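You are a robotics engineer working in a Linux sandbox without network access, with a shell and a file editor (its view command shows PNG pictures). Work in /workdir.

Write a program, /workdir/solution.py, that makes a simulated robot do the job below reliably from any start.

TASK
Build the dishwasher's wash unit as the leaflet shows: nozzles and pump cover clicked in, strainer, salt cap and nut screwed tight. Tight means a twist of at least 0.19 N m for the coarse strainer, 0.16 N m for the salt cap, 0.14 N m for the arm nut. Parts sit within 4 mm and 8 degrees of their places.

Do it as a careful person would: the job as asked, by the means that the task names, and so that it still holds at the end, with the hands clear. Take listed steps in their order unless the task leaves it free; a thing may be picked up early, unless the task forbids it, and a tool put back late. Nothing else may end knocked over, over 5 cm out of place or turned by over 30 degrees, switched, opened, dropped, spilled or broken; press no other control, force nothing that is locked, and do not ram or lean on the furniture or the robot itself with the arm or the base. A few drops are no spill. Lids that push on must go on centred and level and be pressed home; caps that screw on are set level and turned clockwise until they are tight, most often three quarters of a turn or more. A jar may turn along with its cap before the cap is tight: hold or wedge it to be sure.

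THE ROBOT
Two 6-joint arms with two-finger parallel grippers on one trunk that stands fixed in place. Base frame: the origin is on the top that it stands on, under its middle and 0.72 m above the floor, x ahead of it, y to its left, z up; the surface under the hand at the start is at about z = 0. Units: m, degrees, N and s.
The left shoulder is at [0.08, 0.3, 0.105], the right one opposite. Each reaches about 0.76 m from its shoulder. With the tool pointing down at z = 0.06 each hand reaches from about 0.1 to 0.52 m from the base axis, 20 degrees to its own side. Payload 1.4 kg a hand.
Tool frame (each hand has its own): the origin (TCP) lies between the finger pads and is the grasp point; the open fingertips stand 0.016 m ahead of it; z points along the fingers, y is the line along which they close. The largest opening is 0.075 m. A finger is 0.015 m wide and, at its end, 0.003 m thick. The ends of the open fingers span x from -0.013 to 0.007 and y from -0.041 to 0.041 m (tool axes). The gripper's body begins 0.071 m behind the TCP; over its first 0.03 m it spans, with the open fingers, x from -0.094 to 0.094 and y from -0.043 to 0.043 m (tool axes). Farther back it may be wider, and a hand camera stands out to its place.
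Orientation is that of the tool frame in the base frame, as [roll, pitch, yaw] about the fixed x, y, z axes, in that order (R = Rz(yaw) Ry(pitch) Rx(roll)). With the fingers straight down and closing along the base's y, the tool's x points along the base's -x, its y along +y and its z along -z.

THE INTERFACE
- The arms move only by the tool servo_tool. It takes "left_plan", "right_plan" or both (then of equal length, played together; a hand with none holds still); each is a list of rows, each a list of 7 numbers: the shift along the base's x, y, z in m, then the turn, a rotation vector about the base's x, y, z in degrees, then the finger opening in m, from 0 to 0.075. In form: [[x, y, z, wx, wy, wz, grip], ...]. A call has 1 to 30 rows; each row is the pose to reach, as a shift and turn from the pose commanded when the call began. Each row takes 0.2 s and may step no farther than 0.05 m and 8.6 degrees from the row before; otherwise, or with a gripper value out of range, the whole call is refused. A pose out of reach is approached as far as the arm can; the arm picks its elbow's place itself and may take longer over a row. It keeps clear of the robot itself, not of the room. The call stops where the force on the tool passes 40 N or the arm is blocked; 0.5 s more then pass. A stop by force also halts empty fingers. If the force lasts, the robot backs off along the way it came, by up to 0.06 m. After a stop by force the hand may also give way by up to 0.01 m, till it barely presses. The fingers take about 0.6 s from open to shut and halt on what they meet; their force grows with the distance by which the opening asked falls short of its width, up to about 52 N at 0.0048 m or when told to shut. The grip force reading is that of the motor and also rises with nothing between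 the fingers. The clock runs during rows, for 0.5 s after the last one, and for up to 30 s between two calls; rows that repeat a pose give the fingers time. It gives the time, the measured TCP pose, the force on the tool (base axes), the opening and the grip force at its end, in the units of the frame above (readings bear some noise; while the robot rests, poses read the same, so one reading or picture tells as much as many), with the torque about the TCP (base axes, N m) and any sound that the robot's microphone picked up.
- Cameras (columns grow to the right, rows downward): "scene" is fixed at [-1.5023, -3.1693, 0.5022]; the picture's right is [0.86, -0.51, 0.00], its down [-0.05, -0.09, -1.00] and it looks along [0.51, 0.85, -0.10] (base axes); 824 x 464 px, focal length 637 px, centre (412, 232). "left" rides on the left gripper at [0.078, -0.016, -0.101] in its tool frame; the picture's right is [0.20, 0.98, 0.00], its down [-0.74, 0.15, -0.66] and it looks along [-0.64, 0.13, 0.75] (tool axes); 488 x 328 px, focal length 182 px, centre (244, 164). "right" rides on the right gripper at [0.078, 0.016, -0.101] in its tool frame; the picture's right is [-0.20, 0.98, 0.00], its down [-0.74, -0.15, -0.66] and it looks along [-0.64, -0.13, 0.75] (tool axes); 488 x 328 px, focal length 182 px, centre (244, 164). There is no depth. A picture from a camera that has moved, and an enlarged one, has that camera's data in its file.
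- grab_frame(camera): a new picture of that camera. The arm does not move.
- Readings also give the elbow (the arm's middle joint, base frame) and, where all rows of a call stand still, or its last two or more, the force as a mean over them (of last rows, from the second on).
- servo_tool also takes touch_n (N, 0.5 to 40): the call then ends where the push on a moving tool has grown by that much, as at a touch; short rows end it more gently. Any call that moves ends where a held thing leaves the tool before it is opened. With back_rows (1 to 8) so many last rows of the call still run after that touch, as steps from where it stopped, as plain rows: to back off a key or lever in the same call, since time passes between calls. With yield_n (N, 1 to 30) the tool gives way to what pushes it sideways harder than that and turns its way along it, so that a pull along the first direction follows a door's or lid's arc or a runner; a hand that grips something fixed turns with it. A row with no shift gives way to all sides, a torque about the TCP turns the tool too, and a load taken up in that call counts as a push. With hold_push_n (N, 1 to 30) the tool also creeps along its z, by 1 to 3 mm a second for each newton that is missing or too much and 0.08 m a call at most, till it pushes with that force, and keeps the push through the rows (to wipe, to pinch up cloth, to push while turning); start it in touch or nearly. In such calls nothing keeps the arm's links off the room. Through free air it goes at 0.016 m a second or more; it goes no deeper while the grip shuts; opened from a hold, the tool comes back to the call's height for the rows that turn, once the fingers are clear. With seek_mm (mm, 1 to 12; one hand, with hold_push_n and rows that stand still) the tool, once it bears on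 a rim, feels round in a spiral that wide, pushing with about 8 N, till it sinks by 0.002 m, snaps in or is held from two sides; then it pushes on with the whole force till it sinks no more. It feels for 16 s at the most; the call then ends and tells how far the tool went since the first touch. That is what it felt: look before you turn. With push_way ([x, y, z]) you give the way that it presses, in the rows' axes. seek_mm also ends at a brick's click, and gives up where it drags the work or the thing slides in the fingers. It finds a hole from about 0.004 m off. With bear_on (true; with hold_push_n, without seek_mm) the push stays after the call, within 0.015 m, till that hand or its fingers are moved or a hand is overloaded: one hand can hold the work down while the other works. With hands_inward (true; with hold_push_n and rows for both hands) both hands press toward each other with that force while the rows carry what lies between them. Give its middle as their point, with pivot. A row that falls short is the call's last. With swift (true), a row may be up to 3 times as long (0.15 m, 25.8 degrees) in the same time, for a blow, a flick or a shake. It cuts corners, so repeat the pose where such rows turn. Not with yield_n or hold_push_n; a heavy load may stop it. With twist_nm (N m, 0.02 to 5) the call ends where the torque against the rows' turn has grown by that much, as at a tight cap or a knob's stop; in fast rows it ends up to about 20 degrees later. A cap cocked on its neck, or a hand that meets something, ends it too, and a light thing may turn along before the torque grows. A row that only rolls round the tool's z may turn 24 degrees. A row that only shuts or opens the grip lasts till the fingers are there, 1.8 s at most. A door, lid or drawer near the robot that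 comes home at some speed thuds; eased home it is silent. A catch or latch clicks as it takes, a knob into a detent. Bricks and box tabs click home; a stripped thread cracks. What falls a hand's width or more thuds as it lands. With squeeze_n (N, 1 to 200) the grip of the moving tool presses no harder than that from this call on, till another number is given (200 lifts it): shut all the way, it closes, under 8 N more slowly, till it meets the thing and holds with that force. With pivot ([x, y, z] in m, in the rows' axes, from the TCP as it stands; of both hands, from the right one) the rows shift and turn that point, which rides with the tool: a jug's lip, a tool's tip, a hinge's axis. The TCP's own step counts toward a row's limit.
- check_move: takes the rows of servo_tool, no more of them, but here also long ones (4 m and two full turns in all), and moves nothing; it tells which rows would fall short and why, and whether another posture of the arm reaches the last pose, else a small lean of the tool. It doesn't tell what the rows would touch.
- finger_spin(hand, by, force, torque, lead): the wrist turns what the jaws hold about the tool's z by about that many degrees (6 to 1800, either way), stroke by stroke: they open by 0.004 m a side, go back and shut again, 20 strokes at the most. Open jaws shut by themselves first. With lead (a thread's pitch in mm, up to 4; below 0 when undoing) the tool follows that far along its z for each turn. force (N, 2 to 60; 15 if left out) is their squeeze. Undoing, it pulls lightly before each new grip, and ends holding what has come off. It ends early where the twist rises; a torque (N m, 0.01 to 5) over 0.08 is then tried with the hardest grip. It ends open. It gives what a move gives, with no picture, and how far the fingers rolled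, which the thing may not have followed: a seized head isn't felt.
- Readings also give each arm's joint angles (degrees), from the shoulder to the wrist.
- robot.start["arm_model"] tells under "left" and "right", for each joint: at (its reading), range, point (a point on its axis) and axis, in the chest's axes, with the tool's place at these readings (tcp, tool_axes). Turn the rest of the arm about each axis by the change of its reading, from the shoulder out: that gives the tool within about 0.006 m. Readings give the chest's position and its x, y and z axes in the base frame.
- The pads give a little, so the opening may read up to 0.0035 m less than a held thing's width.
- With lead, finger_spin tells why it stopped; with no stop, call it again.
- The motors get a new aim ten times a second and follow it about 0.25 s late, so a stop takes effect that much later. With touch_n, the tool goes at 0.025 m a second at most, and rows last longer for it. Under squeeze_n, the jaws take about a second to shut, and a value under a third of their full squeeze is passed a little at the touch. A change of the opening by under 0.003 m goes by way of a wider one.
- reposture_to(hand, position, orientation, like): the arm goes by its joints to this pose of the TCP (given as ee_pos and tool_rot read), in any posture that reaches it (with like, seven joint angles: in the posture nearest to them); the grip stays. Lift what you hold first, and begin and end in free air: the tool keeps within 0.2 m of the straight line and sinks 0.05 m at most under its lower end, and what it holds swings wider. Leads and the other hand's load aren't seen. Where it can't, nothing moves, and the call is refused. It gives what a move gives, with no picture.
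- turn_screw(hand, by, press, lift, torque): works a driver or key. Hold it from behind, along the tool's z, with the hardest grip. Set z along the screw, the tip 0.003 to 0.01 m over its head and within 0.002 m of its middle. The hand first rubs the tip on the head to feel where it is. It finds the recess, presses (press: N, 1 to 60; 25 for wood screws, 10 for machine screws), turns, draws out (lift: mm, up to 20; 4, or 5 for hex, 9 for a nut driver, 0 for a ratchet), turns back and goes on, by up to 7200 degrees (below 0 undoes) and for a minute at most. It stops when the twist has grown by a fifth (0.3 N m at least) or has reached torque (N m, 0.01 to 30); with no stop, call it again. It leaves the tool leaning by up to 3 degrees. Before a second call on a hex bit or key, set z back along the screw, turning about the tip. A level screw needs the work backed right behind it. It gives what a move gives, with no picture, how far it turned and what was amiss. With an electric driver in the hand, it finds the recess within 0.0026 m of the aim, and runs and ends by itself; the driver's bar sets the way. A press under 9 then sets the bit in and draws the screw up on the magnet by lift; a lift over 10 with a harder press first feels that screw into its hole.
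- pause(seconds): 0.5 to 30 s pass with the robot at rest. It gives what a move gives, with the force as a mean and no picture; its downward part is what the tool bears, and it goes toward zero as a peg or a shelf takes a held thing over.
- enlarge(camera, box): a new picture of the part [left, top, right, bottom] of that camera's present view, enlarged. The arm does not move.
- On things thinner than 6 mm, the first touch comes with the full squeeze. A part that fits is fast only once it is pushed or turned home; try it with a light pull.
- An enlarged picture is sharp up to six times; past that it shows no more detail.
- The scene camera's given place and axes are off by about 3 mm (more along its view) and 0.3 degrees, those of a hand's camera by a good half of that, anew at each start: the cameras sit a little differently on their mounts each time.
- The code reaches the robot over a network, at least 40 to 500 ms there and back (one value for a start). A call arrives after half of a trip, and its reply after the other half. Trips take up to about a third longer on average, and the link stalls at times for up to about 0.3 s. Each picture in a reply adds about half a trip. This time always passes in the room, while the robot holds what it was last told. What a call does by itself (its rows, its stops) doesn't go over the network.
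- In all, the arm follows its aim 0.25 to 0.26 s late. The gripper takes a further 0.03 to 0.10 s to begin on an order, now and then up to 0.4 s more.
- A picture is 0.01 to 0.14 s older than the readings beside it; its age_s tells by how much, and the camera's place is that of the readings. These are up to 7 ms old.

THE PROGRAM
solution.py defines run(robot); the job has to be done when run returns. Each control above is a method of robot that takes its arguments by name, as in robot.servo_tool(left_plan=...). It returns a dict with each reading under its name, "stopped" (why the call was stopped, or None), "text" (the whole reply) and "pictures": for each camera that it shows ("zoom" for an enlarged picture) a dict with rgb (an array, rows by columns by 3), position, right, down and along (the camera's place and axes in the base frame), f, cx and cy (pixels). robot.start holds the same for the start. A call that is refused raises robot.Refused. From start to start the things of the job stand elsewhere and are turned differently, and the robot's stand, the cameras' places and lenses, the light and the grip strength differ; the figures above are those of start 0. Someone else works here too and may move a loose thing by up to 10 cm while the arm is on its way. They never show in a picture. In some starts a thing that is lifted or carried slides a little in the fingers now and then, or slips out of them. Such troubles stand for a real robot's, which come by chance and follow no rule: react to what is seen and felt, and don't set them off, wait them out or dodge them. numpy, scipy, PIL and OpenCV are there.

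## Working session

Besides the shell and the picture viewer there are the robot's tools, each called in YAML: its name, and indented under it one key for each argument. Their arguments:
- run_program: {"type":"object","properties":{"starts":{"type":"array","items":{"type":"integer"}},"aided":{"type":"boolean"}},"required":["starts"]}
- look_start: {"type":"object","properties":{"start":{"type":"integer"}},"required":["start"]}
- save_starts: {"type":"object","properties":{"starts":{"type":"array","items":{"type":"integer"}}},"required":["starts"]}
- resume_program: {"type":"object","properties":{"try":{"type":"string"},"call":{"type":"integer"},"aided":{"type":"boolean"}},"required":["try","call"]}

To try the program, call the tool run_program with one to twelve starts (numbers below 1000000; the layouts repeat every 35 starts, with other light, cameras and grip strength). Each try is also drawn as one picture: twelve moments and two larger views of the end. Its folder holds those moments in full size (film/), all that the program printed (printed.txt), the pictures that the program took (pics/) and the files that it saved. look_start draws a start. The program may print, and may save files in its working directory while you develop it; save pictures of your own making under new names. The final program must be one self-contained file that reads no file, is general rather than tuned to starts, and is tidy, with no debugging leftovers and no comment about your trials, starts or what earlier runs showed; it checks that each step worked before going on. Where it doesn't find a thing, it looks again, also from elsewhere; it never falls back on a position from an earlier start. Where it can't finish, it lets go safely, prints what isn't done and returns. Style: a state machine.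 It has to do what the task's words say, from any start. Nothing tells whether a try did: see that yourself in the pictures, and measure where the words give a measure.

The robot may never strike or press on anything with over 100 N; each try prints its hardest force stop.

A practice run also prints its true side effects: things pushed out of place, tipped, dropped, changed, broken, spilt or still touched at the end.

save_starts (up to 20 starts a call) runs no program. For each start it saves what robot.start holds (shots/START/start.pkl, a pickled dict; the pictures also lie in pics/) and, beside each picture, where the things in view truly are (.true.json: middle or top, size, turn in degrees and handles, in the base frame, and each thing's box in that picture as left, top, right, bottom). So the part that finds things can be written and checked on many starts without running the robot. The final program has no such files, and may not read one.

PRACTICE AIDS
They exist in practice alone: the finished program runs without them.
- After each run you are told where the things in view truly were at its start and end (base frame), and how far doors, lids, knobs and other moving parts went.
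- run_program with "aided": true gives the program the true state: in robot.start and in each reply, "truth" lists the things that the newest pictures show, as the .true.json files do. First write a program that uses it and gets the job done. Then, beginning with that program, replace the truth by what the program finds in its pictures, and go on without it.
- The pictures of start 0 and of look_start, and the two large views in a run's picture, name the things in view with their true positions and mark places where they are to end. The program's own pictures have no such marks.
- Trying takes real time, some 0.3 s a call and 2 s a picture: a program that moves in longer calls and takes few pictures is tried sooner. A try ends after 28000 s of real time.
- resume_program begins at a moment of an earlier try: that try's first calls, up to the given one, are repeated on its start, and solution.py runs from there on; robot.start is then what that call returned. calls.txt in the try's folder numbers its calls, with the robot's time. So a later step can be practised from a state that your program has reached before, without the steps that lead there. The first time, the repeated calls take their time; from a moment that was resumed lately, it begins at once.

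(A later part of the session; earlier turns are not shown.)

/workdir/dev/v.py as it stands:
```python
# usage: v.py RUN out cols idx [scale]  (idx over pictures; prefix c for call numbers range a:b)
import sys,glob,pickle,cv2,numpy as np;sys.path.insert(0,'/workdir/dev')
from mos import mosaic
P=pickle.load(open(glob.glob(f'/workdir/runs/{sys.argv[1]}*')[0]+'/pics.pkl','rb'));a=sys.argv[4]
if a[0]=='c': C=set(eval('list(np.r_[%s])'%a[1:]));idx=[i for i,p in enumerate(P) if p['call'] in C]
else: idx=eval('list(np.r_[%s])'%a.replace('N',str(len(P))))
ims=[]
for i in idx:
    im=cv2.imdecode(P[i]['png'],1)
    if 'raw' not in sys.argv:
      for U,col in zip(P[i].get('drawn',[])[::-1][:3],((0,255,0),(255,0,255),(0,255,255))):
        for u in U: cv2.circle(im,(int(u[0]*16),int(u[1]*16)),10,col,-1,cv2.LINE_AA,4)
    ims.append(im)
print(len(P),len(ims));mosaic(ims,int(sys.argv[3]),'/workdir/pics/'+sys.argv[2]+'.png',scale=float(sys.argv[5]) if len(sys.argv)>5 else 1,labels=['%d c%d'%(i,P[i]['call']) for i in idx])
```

run_program:
  starts: [11,5]
  aided: true

```text
start 11: the program ran to its end; ended at 958 s after 507 calls; force stops 0; side effects: du jet1 on the floor; picture: runs/034_start11/film.png
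truly, at the start (base frame, m): sump plate middle [0.28, -0.041, 0.062], turned -91.0 degrees; check valve middle [0.311, 0.364, 0.023], turned 161.0 degrees; mesh sleeve middle [0.242, 0.323, 0.028], turned 152.0 degrees; arm pillar middle [0.532, 0.266, 0.031], turned 56.0 degrees; bearing ring middle [0.35, -0.29, 0.02], turned -90.0 degrees; wash arm middle [0.445, -0.03, 0.019], turned -90.0 degrees; thrust washer middle [0.35, -0.38, 0.018], turned -90.0 degrees; pump cover middle [0.125, 0.079, 0.017], turned 41.0 degrees; coarse strainer middle [0.433, 0.364, 0.038], turned -177.0 degrees; salt cap middle [0.381, 0.281, 0.019], turned 147.0 degrees; arm nut middle [0.138, -0.386, 0.011], turned 88.0 degrees; drive nozzle middle [0.467, -0.295, 0.011], turned 9.0 degrees; spray nozzle middle [0.321, -0.481, 0.011], turned -30.0 degrees; spray nozzle middle [0.516, -0.341, 0.011], turned -54.0 degrees; sump board middle [0.339, 0.276, 0.012], turned -88.0 degrees; nozzle board middle [0.33, -0.335, 0.01], turned -90.0 degrees
truly, at the end (base frame, m): sump plate middle [0.254, -0.352, 0.08], turned -140.0 degrees; check valve middle [0.229, -0.438, 0.06], turned 104.0 degrees; pump impeller middle [0.342, -0.341, 0.055], turned 166.0 degrees; mesh sleeve middle [0.231, -0.543, 0.02], turned 136.0 degrees; arm pillar middle [0.532, 0.266, 0.031], turned 56.0 degrees; wash arm middle [0.437, -0.015, 0.019], turned -80.0 degrees; thrust washer middle [0.265, -0.47, 0.014], turned -131.0 degrees; pump cover middle [0.107, 0.101, 0.017], turned 11.0 degrees; coarse strainer middle [0.433, 0.364, 0.038], turned -177.0 degrees; salt cap middle [0.166, -0.375, 0.051], turned 66.0 degrees; drive nozzle middle [0.649, 0.13, 0.007], turned 3.0 degrees; spray nozzle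 middle [0.387, -0.559, 0.007], turned -50.0 degrees; spray nozzle middle [0.532, -0.33, 0.008], turned -90.0 degrees; tall hoop middle [0.25, -0.593, 0.064], turned -91.0 degrees; nozzle board middle [0.291, -0.433, 0.01], turned -117.0 degrees; sump board middle [0.339, 0.276, 0.012], turned -88.0 degrees
Not done: salt cap, coarse strainer, pump cover, arm pillar, bearing ring, wash arm, thrust washer, arm nut, spray nozzle, spray nozzle, spray nozzle, spray nozzle, spray nozzle, spray nozzle, drive nozzle, drive nozzle (no salt cap is to be found).
built 3 calls 507 cpu 175
157|286 BACK OFF 1
278|473 TROUBLE LINE_UP the seat of the salt cap is not where it was
283|488 plate moved [-0.   0.   4.  -5.5 -6.  -0.3]
300|526 TROUBLE CALIBRATE the sump plate is not where it was
315|566 TROUBLE FIND_PLATE the right hand was stopped: stopped in row 9 (right hand): the held thing left the tool; the commanded

start 5: the program ran to its end; ended at 487 s after 322 calls; force stops 0; side effects: none; picture: runs/034_start5/film.png
truly, at the start (base frame, m): sump plate middle [0.292, -0.129, 0.062], turned 89.0 degrees; pump impeller middle [0.385, 0.258, 0.022], turned -98.0 degrees; mesh sleeve middle [0.492, 0.331, 0.02], turned -111.0 degrees; arm pillar middle [0.083, 0.083, 0.031], turned 91.0 degrees; bearing ring middle [0.4, -0.39, 0.02], turned -90.0 degrees; wash arm middle [0.504, -0.123, 0.019], turned -88.0 degrees; thrust washer middle [0.4, -0.48, 0.018], turned -90.0 degrees; pump cover middle [0.324, 0.391, 0.017], turned 65.0 degrees; coarse strainer middle [0.272, 0.208, 0.038], turned 37.0 degrees; salt cap middle [0.553, 0.16, 0.011], turned -115.0 degrees; arm nut middle [0.198, -0.609, 0.011], turned 19.0 degrees; spray nozzle middle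 [0.514, -0.458, 0.011], turned 51.0 degrees; spray nozzle middle [0.457, -0.367, 0.019], turned 175.0 degrees; spray nozzle middle [0.365, -0.297, 0.011], turned 137.0 degrees; spray nozzle middle [0.387, -0.567, 0.011], turned -66.0 degrees; drive nozzle middle [0.531, -0.506, 0.011], turned -40.0 degrees
truly, at the end (base frame, m): sump plate middle [0.292, -0.129, 0.062], turned 89.0 degrees; mesh sleeve middle [0.33, -0.212, 0.042], turned 152.0 degrees; arm pillar middle [0.083, 0.083, 0.031], turned 91.0 degrees; bearing ring middle [0.4, -0.39, 0.02], turned -90.0 degrees; wash arm middle [0.504, -0.123, 0.019], turned -88.0 degrees; thrust washer middle [0.4, -0.48, 0.018], turned -90.0 degrees; pump cover middle [0.324, 0.391, 0.017], turned 65.0 degrees; coarse strainer middle [0.272, 0.208, 0.038], turned 37.0 degrees; salt cap middle [0.553, 0.16, 0.011], turned -115.0 degrees; arm nut middle [0.198, -0.609, 0.011], turned 19.0 degrees; spray nozzle middle [0.537, -0.42, 0.011], turned 134.0 degrees; spray nozzle middle [0.514, -0.458, 0.011], turned 51.0 degrees; spray nozzle middle [0.457, -0.367, 0.019], turned 175.0 degrees; drive nozzle middle [0.192, -0.498, 0.011], turned -106.0 degrees; spray nozzle middle [0.365, -0.297, 0.011], turned 137.0 degrees; spray nozzle middle [0.387, -0.567, 0.011], turned -66.0 degrees
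Not done: pump impeller, check valve, salt cap, coarse strainer, pump cover, arm pillar, bearing ring, wash arm, thrust washer, arm nut, spray nozzle, spray nozzle, spray nozzle, spray nozzle, spray nozzle, spray nozzle, drive nozzle, drive nozzle (no pump impeller is to be found).
built 1 calls 322 cpu 127
```

```bash
cd /workdir; grep -v -E "inspect|sight " runs/034_start11/log.txt | cut -c1-170 | head -130
```

```text
0|0 == FIND_PLATE
0|0 travel left cost 147.0 top 254
1|3 travel right cost 67.4 top 253
4|9 plate left (30, 170, 175) 0.82 [286.  -43.6  -0.7] -90.58
4|9 == CALIBRATE
21|44 == SURVEY
45|88 arm 0.97 [443.7 -30.4  12.7] 90.26
45|88 leaflet [180.6 -37.9   1.1]
83|176 board 0.76 [336.8 275.3  -1. ] 92.26
83|176 board 0.78 [ 330.7 -337.3    0.1] -89.95
83|176 == NEXT
83|176 L11 pics 43 cpu 49 coarse strainer [-17.  -4.  16.] t0/0 q0.81; sump board [ -0.   1. 180.]; spray nozzle [ 0. -1.  8.] t0/0 q0.69
83|176 == PLAN
83|176 plan mesh sleeve left cost 0.2 lean 15 hole 0 rest None at [238.  320.6  28.1]
83|176 == APPROACH
87|191 recheck 0.68 [-0.7 -0.8  0.6] tilt 0 TRUE [242. 323.  28.] y152 t0
87|191 == GRIP
89|194 close [-0.1  0.7  0.6] F 1.60
90|196 shut 54.20 36.30
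92|198 held 0.75 0.75 [-0.7 -0.2  0.   0.   0.   0. ]
92|198 == CARRY
93|198 carry cost 0.1 heading 30.00 -322.50
94|204 == LINE_UP
96|205 held 0.68 0.68 [ 0. -0. -0.  0. -0.  0.]
98|205 seat 0.83 [-1.5 -0.2  0.4] yaw 0.0
98|205 == INSERT
102|211 near [-1.4  0. ] 34.70 F -0.30
103|213 lower 27 [0.7 0.9] 29.79 F -0.60
104|215 lower 20.40 [0.3 0.2] 22.72 F 2.30
105|216 == RELEASE
107|219 == CHECK
109|219 seat 0.87 [-0.6  0.4  0.1] yaw 0.0
110|219 check mesh sleeve 0.80 [-0.   0.4  0.7] tilt 0.1 TRUE [241.  41.  42.] y53 t0
110|219 == NEXT
110|219 == PLAN
110|219 plan pump impeller left cost 0.8 lean -5 hole 0 rest None at [117.8 191.   13.7]
110|219 == APPROACH
113|227 recheck 0.80 [-1.8  0.9  0. ] tilt 0 TRUE [119. 193.  14.] y148 t0
113|227 == GRIP
115|230 close [ 0.3  0.8 -1.1] F -0.10
116|232 shut 12.00 35.70
118|234 held 0.82 0.82 [-0.2 -0.   0.5  0.6  0.5 -0. ]
118|234 == CARRY
119|234 carry cost 1.6 heading 142.50 127.50
120|240 == LINE_UP
122|241 held 0.78 0.79 [-0.1 -0.1  0.2  0.1 -0.2  0. ]
124|241 seat 0.86 [-1.1 -0.  -0.4] yaw 0.0
124|241 == INSERT
128|247 near [ 1.2 -0.6] 39.27 F -0.50
129|249 lower 31 [-0.2 -0.7] 33.81 F 0.00
130|251 lower 20.40 [ 0.  -0.9] 22.63 F 2.90
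131|252 == RELEASE
133|255 == CHECK
135|255 seat 0.81 [-1.5 -0.6 -0.1] yaw 0.0
136|255 check pump impeller 0.55 [-0.2  0.1  0.2] tilt 0.5 TRUE [329.  34.  36.] y-144 t0
136|255 == NEXT
136|255 == PLAN
136|255 plan check valve left cost 0.3 lean 25 hole 0 rest None at [306.2 362.   23.1]
136|255 == APPROACH
139|262 recheck 0.57 [ 0.3 -0.6 -1.4] tilt 0 TRUE [311. 364.  23.] y161 t0
139|262 == GRIP
142|266 close [-0.9  0.2 -1.1] F -0.40
143|268 shut 10.80 38.90
145|269 held 0.66 0.65 [ 2.2 -0.1  0.2  0.9 -3.2  0. ]
145|269 == CARRY
146|269 carry cost 0.3 heading 52.50 -270.00
147|274 == LINE_UP
149|275 held 0.57 0.60 [ 0.1  0.  -2.  -0.5 -0.2  0. ]
151|275 seat 0.84 [-1.6  0.3 -0.5] yaw 0.0
151|275 == INSERT
153|280 near [-0.4 -0. ] 38.27 F 0.20
154|281 lower 29.10 [ 0.9 -1.5] 33.10 F 2.10
155|283 lower 29.10 [ 0.7 -1.5] 32.78 F 2.50
157|286 BACK OFF 1
157|286 == LINE_UP
158|286 held 0.58 0.59 [ 0.5  0.1 -0.5 -0.2 -0.1  0. ]
160|286 seat 0.85 [-1.9 -0.2 -0.5] yaw 0.0
160|286 == INSERT
163|291 near [-0.4 -0.1] 37.76 F -0.60
164|292 lower 29.10 [ 1.8 -1.9] 33.09 F 1.00
165|294 lower 29.10 [ 1.4 -1.6] 29.17 F 0.50
166|296 lower 21.80 [ 1.  -1.6] 24.79 F 0.70
167|297 == RELEASE
169|300 == CHECK
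171|300 seat 0.81 [-1.8 -0.1 -0.5] yaw 0.0
172|300 check check valve 0.63 [ 0.4 -0.  -1.3] tilt 0.7 TRUE [ 327. -116.   39.] y131 t0
172|300 == NEXT
172|300 == PLAN
172|300 plan salt cap left cost 1.0 lean 25 hole 0 rest None at [377.2 278.5  18.5]
172|300 == APPROACH
175|308 recheck 0.62 [ 0.6  1.5 -0.2] tilt 0 TRUE [381. 281.  19.] y147 t0
175|308 == GRIP
180|314 close [-0.8  0.1 -1.2] F -0.30
181|316 shut 50.50 41.00
183|317 held 0.85 0.87 [-1.  -0.   0.1 -0.2 -0.4 -0. ]
183|317 == CARRY
184|317 carry cost 0.4 heading 472.50 127.50
185|323 == LINE_UP
187|324 held 0.80 0.80 [ 0.2  0.1 -0.2  0.2  0.2 -0. ]
189|324 seat 0.80 [0.2 0.  0.9] yaw 0.0
189|324 == INSERT
193|330 near [1.  0.8] 38.35 F 0.70
194|332 lower 29.60 [-0.2 -0.6] 27.90 F -0.60
194|332 == ENGAGE
195|337 stroke 127.56 False T 0.06 F -0.97 TRUE [ 239. -123.   38.] y-13 t0
197|340 pull 0.87 F -6.20
198|341 == RELEASE
200|344 == SCREW
200|344 screwing right 3.37 487.50 322.50 lean 25
201|344 not allowed right hand would fall short: row 1, 2 (row 1: the arm would meet the other arm; short by 0.074 m and 34.0 degrees; no clear posture reaches the last p
202|344 not allowed right hand would fall short: row 1, 2 (row 1: the arm would meet the other arm; short by 0.075 m and 32.0 degrees; no clear posture reaches the last p
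203|344 not allowed right hand would fall short: row 1, 2 (row 1: the arm would meet the other arm; short by 0.075 m and 31.0 degrees; no clear posture reaches the last p
204|344 not allowed right hand would fall short: row 1, 2 (row 1: the arm would meet the other arm; short by 0.077 m and 30.0 degrees; no clear posture reaches the last p
205|344 not allowed right hand would fall short: row 1, 2 (row 1: the arm would meet the other arm; short by 0.079 m and 29.0 degrees; no clear posture reaches the last p
206|344 not allowed right hand would fall short: row 1, 2 (row 1: the arm would meet the other arm; short by 0.082 m and 29.0 degrees; no clear posture reaches the last p
207|344 not allowed right hand would fall short: row 1, 2 (row 1: the arm would meet the other arm; short by 0.087 m and 28.0 degrees; no clear posture reaches the last p
208|344 not allowed right hand would fall short: row 1, 2 (row 1: the arm would meet the other arm; short by 0.089 m and 27.0 degrees; no clear posture reaches the last p
209|344 not allowed right hand would fall short: row 1, 2 (row 1: the arm would meet the other arm; short by 0.093 m and 26.0 degrees; no clear posture reaches the last p
210|344 not allowed right hand would fall short: row 1, 2 (row 1: the arm would meet the other arm; short by 0.097 m and 24.0 degrees; no clear posture reaches the last p
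211|344 not allowed right hand would fall short: row 1, 2 (row 1: the arm would meet the other arm; short by 0.1 m and 23.0 degrees; no clear posture reaches the last pos
215|360 seat 0.75 [-0.7  1.1  1. ] yaw 0.0
216|360 on thread 0.66 1.77
218|364 close [0.7 0.4 0.8] F 1.20
220|372 stroke 165.26 False T 0.03 F 0.06 TRUE [ 239. -123.   37.] y-177 t0
224|381 close [ 0.8  0.1 -0.1] F -1.00
226|388 stroke 165.98 False T -0.01 F -0.06 TRUE [ 239. -123.   35.] y16 t0
231|399 close [-0.2  0.3 -0.3] F 0.50
233|406 stroke 165.03 False T 0.04 F 0.30 TRUE [ 239. -123.   34.] y-149 t0
237|415 close [0.8 0.2 0.5] F 0.40
239|420  # servo_tool stopped in row 13 (right hand): the torque grew by the amount asked; the commanded pose is now the measured one 
```

```bash
cd /workdir && grep -v -E "inspect|sight |==" runs/034_start5/log.txt | cut -c1-170 | head -60
```

```text
0|0 travel left cost 113.1 top 254
1|2 travel right cost 84.8 top 253
4|8 plate left (30, 170, 175) 0.85 [ 279.4 -114.1  -23.7] 90.24
45|79 arm 0.93 [ 512.9 -117.7   11.4] -88.07
45|79 leaflet [161.9 -15.1  -2.9]
70|124 board 0.70 [385.8 188.3   0.1] -89.98
70|124 board 0.66 [ 393.5 -434.7   -3.5] -89.79
70|124 L5 pics 39 cpu 41 
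70|124 plan mesh sleeve left cost 0.9 lean 35 hole 0 rest None at [501.3 332.8  20.3]
74|136 recheck 0.66 [ 0.3 -0.1  0.6] tilt 0 TRUE [492. 331.  20.] y-111 t0
78|140 close [-1.5 -0.7 -2.9] F 0.10
79|142 shut 54.70 37.80
81|143 held 0.69 0.69 [ 0.5 -0.1 -0.2 -0.5 -0.4 -0. ]
82|143 carry cost 0.9 heading 225.00 7.50
84|148 held 0.77 0.78 [ 0.2 -0.1 -0.1 -0.  -0.  -0. ]
86|148 seat 0.75 [ 0.4 -1.1 -0.3] yaw 0.0
90|153 near [ 0.4 -0.6] 36.53 F 0.50
91|154 lower 27 [0.3 0.4] 22.94 F -0.10
96|158 seat 0.88 [ 0.8 -0.9 -1.1] yaw 0.0
97|158 check mesh sleeve 0.83 [-0.5  1.1  0.5] tilt 0.1 TRUE [ 330. -212.   42.] y152 t0
97|158 plan pump impeller left cost 1.9 lean -25 hole 0 rest None at [394.2 258.2  21.6]
100|165 recheck 0.52 [0.  4.6 1.1] tilt 1 TRUE [385. 258.  22.] y-98 t0
104|170 close [-0.4  0.7 -0.2] F -0.60
105|171 shut 11.90 41.00
107|172 held 0.82 0.80 [ 0.1  0.   0.2  0.5 -0.2 -0. ]
108|172 carry cost 3.1 heading 82.50 0.00
111|179 held 0.80 0.75 [-0.2 -0.   0.2 -0.3  0.2 -0. ]
113|179 seat 0.89 [ 3.3 -0.  -0.1] yaw 0.0
117|184 near [0.1 0. ] 39.52 F 0.30
118|186 lower 31 [ 0.8 -0.6] 31.26 F -1.00
119|187 lower 20.40 [ 0.1 -0.9] 23.00 F 0.70
124|191 seat 0.89 [ 3.3 -0.3  0.4] yaw 0.0
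125|191 check pump impeller 0.60 [-0.  -0.  -4.6] tilt 1.9 TRUE [ 243. -203.   36.] y180 t0
125|191 plan pump impeller right cost 9.2 lean -40 hole 0 rest None at [ 255.1 -199.7   31.7]
126|191 not allowed right hand would fall short: row 1, 2 (row 1: joint 6 at its end (1 is at the shoulder); short by 0.104 m and 57.0 degrees; no clear posture reaches t
127|191 not allowed right hand would fall short: row 1, 2 (row 1: joint 6 at its end (1 is at the shoulder); short by 0.112 m and 63.0 degrees; no clear posture reaches t
128|191 not allowed right hand would fall short: row 1, 2 (row 1: joint 6 at its end (1 is at the shoulder); short by 0.12 m and 70.0 degrees; no clear posture reaches th
129|191 not allowed right hand would fall short: row 1, 2 (row 1: the arm would meet the other arm; short by 0.158 m and 95.0 degrees; no clear posture reaches the last p
130|191 not allowed right hand would fall short: row 1, 2 (row 1: the arm would meet the other arm; short by 0.15 m and 86.0 degrees; no clear posture reaches the last po
131|191 not allowed right hand would fall short: row 1, 2 (row 1: the arm would meet the other arm; short by 0.144 m and 80.0 degrees; no clear posture reaches the last p
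136|207 recheck 0.38 [-9.9 -0.4  0.4] tilt 1 TRUE [ 243. -203.   36.] y180 t0
136|207 plan pump impeller right cost 5.7 lean -40 hole 0 rest None at [ 245.2 -200.    32. ]
137|207 not allowed right hand would fall short: row 1, 2 (row 1: joint 6 at its end (1 is at the shoulder); short by 0.02 m and 103.0 degrees; another posture of the arm
138|207 not allowed right hand would fall short: row 1, 2 (row 1: joint 6 at its end (1 is at the shoulder); short by 0.02 m and 95.0 degrees; another posture of the arm 
139|207 not allowed right hand would fall short: row 1, 2 (row 1: joint 6 at its end (1 is at the shoulder); short by 0.019 m and 88.0 degrees; another posture of the arm
140|207 not allowed right hand would fall short: row 1, 2 (row 1: joint 6 at its end (1 is at the shoulder); short by 0.018 m and 80.0 degrees; another posture of the arm
143|212 recheck 0.34 [ 1.  -0.4  0.6] tilt 1 TRUE [ 243. -203.   36.] y180 t0
145|214 close [-0.9  0.  -0.4] F -0.10
146|216 shut 11.50 40.30
148|217 held 0.70 0.70 [-0.3 -1.   0.8 -0.3  0.2  0. ]
149|217 not allowed right hand would fall short: row 1, 2 (row 1: joint 6 at its end (1 is at the shoulder); short by 0.014 m and 87.0 degrees; another posture of the arm
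150|217 not allowed right hand would fall short: row 1, 2 (row 1: joint 6 at its end (1 is at the shoulder); short by 0.016 m and 93.0 degrees; another posture of the arm
151|217 not allowed right hand would fall short: row 1, 2 (row 1: joint 6 at its end (1 is at the shoulder); short by 0.013 m and 79.0 degrees; another posture of the arm
152|217 not allowed right hand would fall short: row 1, 2 (row 1: joint 6 at its end (1 is at the shoulder); short by 0.016 m and 101.0 degrees; another posture of the ar
153|217 carry cost 1.7 heading 195.00 165
156|221 held 0.72 0.75 [ 0.2 -0.5  0.   1.3  0.5  0. ]
158|221 seat 0.78 [-6.2 -1.6 -3. ] yaw 0.0
160|223 held 0.75 0.75 [-0.  -0.  -0.   0.1  0.1  0. ]
162|223 seat 0.79 [-6.8 -1.4 -2.6] yaw 0.0
164|226 near [-0.   0.6] 39.43 F 0.70
```

```bash
cd /workdir && grep -v -E "inspect|not allowed|==" runs/034_start11/log.txt | cut -c1-190 | sed -n '/^237|/,$p' | head -60; echo; grep -v -E "inspect|not allowed|==" runs/034_start5/log.txt | cut -c1-190 | sed -n '/^164|/,$p' | head -20; cat /tmp/sim0.txt /tmp/sim1.txt | awk 'NF>2' | sort -n | tail -n +10; ls -l --time-style=full-iso runs/034_start*/log.txt /tmp/sim?.txt
```

```text
237|415 close [0.8 0.2 0.5] F 0.40
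239|420  # servo_tool stopped in row 13 (right hand): the torque grew by the amount asked; the commanded pose is now the measured one 
240|422 twist 0.11
241|423 twist 0.31
242|425 twist 0.24
243|426 twist 0.34
244|428 twist 0.57
245|429 eased -0.09
245|429 stroke 97.46 True T -0.09 F 0.00 TRUE [ 235. -121.   33.] y114 t0
249|436 close [-0.4  0.2 -0.2] F -0.40
251|439  # servo_tool stopped in row 2 (right hand): the torque grew by the amount asked; the commanded pose is now the measured one 
252|441 twist 0.24
253|442 twist 0.47
254|444 twist 0.72
255|445 eased 0.10
255|445 stroke 4.52 True T 0.10 F 0.20 TRUE [ 235. -123.   33.] y110 t0
260|449 seat 0.74 [-3.7  0.6  1.1] yaw 0.0
261|449 check salt cap 0.66 [ 0.   0.4 -3.2] tilt 0.6 TRUE [ 235. -123.   33.] y110 t0
261|449 plan salt cap right cost 0.8 lean 25 hole 0 rest None at [ 233.7 -123.1   33.9]
264|456 recheck 0.68 [ 0.7  1.  -0.6] tilt 0 TRUE [ 235. -123.   33.] y110 t0
268|461 close [-0.8  0.5  0.1] F 1.50
269|463 shut 50.90 35.00
271|464 held 0.77 0.77 [ 0.3 -0.7  0.6  0.   0.3  0. ]
272|464 carry cost 0.4 heading 232.50 165
273|470 arrived off [13.6 -3.2  4.1]
274|472  # servo_tool  heard: thud, thud
276|473 held 0.78 0.78 [ 0.4  0.  -2.2  1.5  5.   0. ]
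278|473 seat 0.15 [1.2 5.  2.8] yaw 0.0
278|473 TROUBLE LINE_UP the seat of the salt cap is not where it was
279|476 travel right cost 6.4 top 250
280|483 arrived off [-26.1  12.2  -3.1]
283|488 plate left (30, 170, 175) 0.52 [537.   81.2   4. ] -175.35
283|488 plate moved [-0.   0.   4.  -5.5 -6.  -0.3]
293|514 arrived off [  3.1 -21.9  -4.3]
295|518 arrived off [ 3.4  2.4 34.4]
297|522 arrived off [-12.5   2.6 -44. ]
299|526  # servo_tool  right hand out of reach, approached as far as the arm can: row 5 (row 5: the arm can't take that pose from this posture; short by 0.007 m and 3.0 degrees)
299|526 arrived off [ 46.9 -56.9 -29.7]
300|526 TROUBLE CALIBRATE the sump plate is not where it was
301|529 travel right cost 6.4 top 269
302|534 arrived off [ 5.  13.9 29.5]
302|534 travel right cost 1000.0 top 245
303|535 arrived off [ 3.2 -4.4 10.2]
305|538 plate left (30, 170, 175) 0.41 [ 353.1 -534.9  -23.5] -69.61
307|547 arrived off [ 0.9 -9.3  1.4]
308|547 plate right (30, 170, 175) 0.25 [ 328.  -355.7    3.2] 108.88
309|552 arrived off [ 1.2  5.5 -6.8]
311|554 plate left (25, 245, 245) 0.50 [684.9  59.   -9.9] -73.57
313|561 arrived off [ -3.9 -10.5  -2.6]
314|561 plate right (25, 245, 245) 0.26 [ 591.6 -434.2   12.9] 90.90
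315|566  # servo_tool stopped in row 9 (right hand): the held thing left the tool; the commanded pose is now the measured one heard: thud
315|566 TROUBLE FIND_PLATE the right hand was stopped: stopped in row 9 (right hand): the held thing left the tool; the commanded pose is now the measured one
359|644 arm 0.43 [443.1 -64.4   9.4] -76.27
426|787 plan salt cap right cost 1.8 lean 35 hole 0 rest None at [ 213.9 -384.7   37.8]
428|794 arrived off [13.5 -4.8  2.1]
429|794 recheck 0.00 [-4.3 -0.7  3.3] tilt 18 TRUE [ 160. -364.   51.] y61 t2
430|799 arrived off [-13.7   6.7  -2.5]
453|839 arm 0.44 [442.6 -64.7   9.9] -76.60

164|226 near [-0.   0.6] 39.43 F 0.70
165|228 lower 31 [-0.1 -0. ] 30.41 F 0.20
166|229 lower 20.40 [-0.   0.4] 22.07 F -0.30
171|233 seat 0.79 [-6.8 -1.4 -2.5] yaw 0.0
172|233 check pump impeller 0.64 [-0.5 -0.5 -6. ] tilt 2.0 TRUE [ 242. -204.   36.] y157 t0
172|233 plan pump impeller right cost 35.4 lean -45 hole 0 rest None at [ 244.5 -201.1   27.4]
175|238 recheck 0.00 [0. 0. 0.] tilt 0 TRUE [ 242. -204.   36.] y157 t0
201|281 arm 0.89 [ 512.7 -119.5   11.3] -87.72
249|362 arm 0.81 [ 511.9 -119.3   11.8] -87.76
297|442 arm 0.82 [ 511.1 -118.9   12.5] -87.61
22 115s sp R-50:10 | dr R-112:10 R-50:4
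23 117s sp L+150:45 L-120:14 L-45:4
24 104s pill L+120:5 L+55:2 | sp R+50:41 | dr R+55:516
25 135s sp R-50:11
31 110s sp R+90:13 L-45:4
32 111s pill L-50:23 | sp L+112:16 R-45:4
34 111s sp R+90:37 R-45:6 | align-7>0(r0)
-rw-r--r-- 1 agent agent   445 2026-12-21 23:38:12.394223393 +0000 /tmp/sim0.txt
-rw-r--r-- 1 agent agent   450 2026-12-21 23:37:51.830222531 +0000 /tmp/sim1.txt
-rw-r--r-- 1 agent agent 19853 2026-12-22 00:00:19.138279000 +0000 runs/034_start11/log.txt
-rw-r--r-- 1 agent agent 12928 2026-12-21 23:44:24.758239000 +0000 runs/034_start5/log.txt
```

View /workdir/runs/034_start11/film.png

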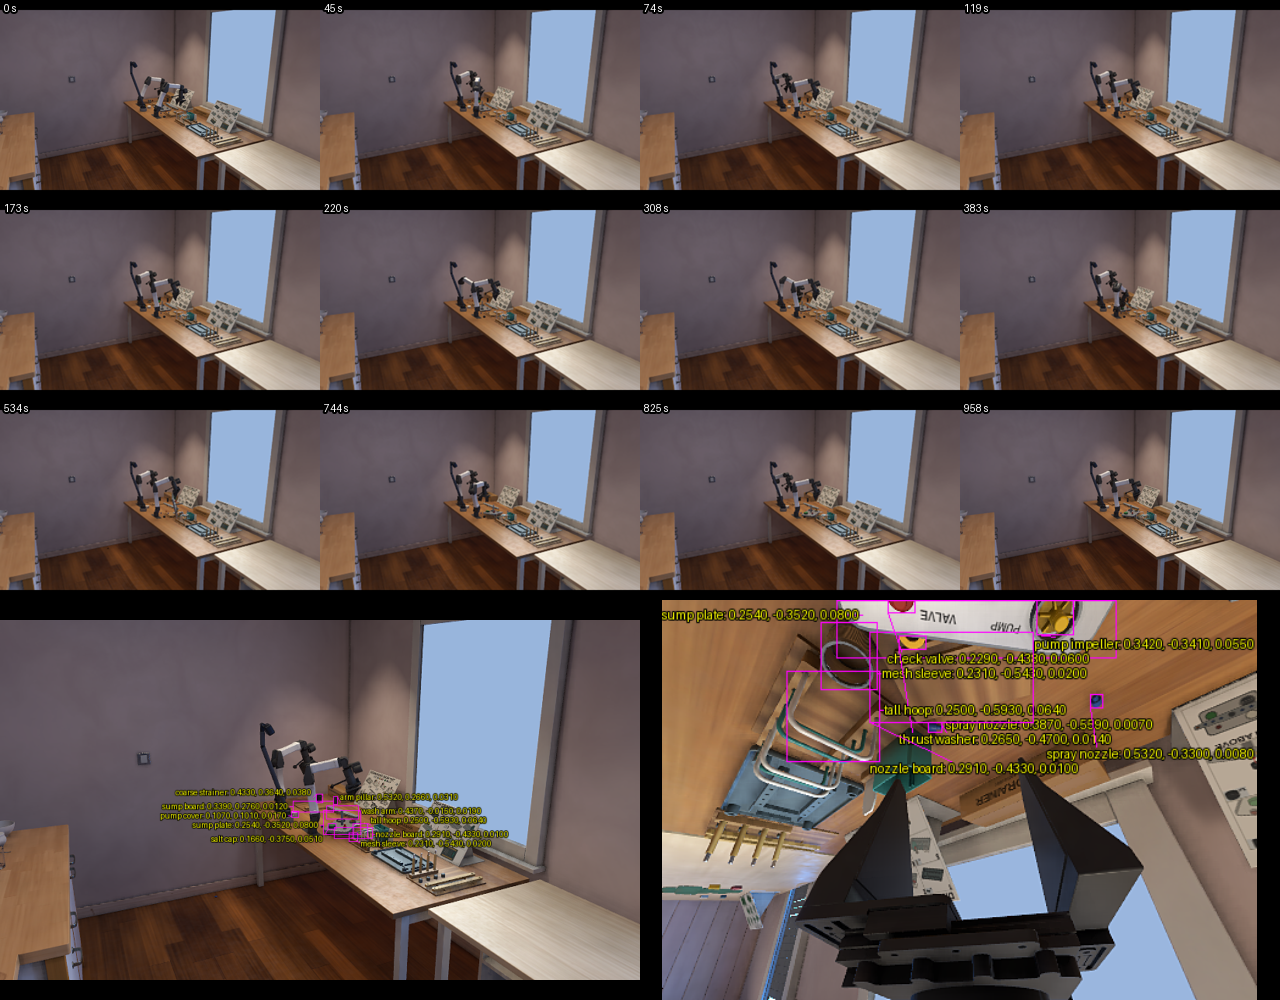

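```bash
cd /workdir && python dev/v.py 034_start11 a 3 c136,139,145,149,158,261 0.85 && python dev/v.py 034_start5 b 3 c100,125,172 0.85 && python - <<'E'
import cv2,numpy as np
a,b=cv2.imread('pics/a.png'),cv2.imread('pics/b.png');w=min(a.shape[1],b.shape[1]);cv2.imwrite('pics/a.png',np.vstack([a[:,:w],b[:,:w]]))
E
grep -l "salt cap" runs/0[12]*/printed.txt | head; grep -h -E "stroke|more|true" runs/02[01]_start11/printed.txt | cut -c1-175 | head -24
```

```text
201 6
153 3
runs/021_start11/printed.txt
145|211 true ([241.0, 42.0, 54.0], 7.0, 0, 145) want [239.3  41.6  52.4] plate ([280.0, -41.0, 62.0], -91.0, 0, 145)
161|238 stroke 35 foot [-0.9 -1.6 27.7] tilt [0.  0.1] head -102.7 [ 236.7 -121.4   48.3] F [-0.8  0.6  2.3] T [0.06, 0.14, 0.07] o 50.9 21.60
167|252 stroke 149 foot [-1.1 -3.2 26.1] tilt [-0.   1.1] head -101.0 [ 236.5 -122.6   46.7] F [ 0.8 -1.1  1.4] T [0.18, 0.39, 0.03] o 50.8 21.50
173|267 stroke 262 foot [-1.  -3.  25.4] tilt [-0.1  0.9] head -100.9 [ 236.6 -122.5   46. ] F [ 0.3 -0.2  0.8] T [0.15, 0.49, 0.03] o 50.9 23.10
179|281 stroke 376 foot [-0.9 -2.6 22.8] tilt [0.1 0.9] head -101.3 [ 236.7 -122.1   43.3] F [ 0.9 -1.   1.1] T [0.16, 0.39, 0.04] o 50.8 21.80
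184|292 stroke 407 foot [ 0.1 -1.9 22.3] tilt [-0.3  0.5] head -19.0 [ 234.5 -123.6   42.9] F [ 0.2  0.1 -2.4] T [-0.02, 0.0, -0.08] o 50.9 21.50
185|293 more foot [ 0.  -1.9 22.1] tilt [-0.2  0.5] head -21.5 [ 234.5 -123.4   42.7] F [ 0.4 -1.7  0.4] T [-0.03, 0.04, 0.05] o 50.9 21.00
186|295 more foot [-0.1 -2.  22.2] tilt [-0.5  0.8] head -25.3 [ 234.3 -123.3   42.8] F [ 0.2 -2.1  0.5] T [0.12, 0.03, 0.16] o 50.9 21.10
189|298 true ([238.0, -122.0, 36.0], 59.0, 0, 189) want [ 237.2 -122.6   34. ] plate ([280.0, -41.0, 62.0], -91.0, 0, 189)
216|339 true ([329.0, 34.0, 39.0], 142.0, 0, 216) want [327.3  33.7  38.8] plate ([280.0, -41.0, 62.0], -91.0, 0, 216)
235|370 true ([280.0, -41.0, 53.0], -15.0, 0, 235) want [279.5 -41.3  52.9] plate ([280.0, -41.0, 62.0], -91.0, 0, 235)
254|400 true ([280.0, -41.0, 88.0], -112.0, 0, 254) want [279.9 -39.9  88.1] plate ([280.0, -41.0, 62.0], -91.0, 0, 254)
```

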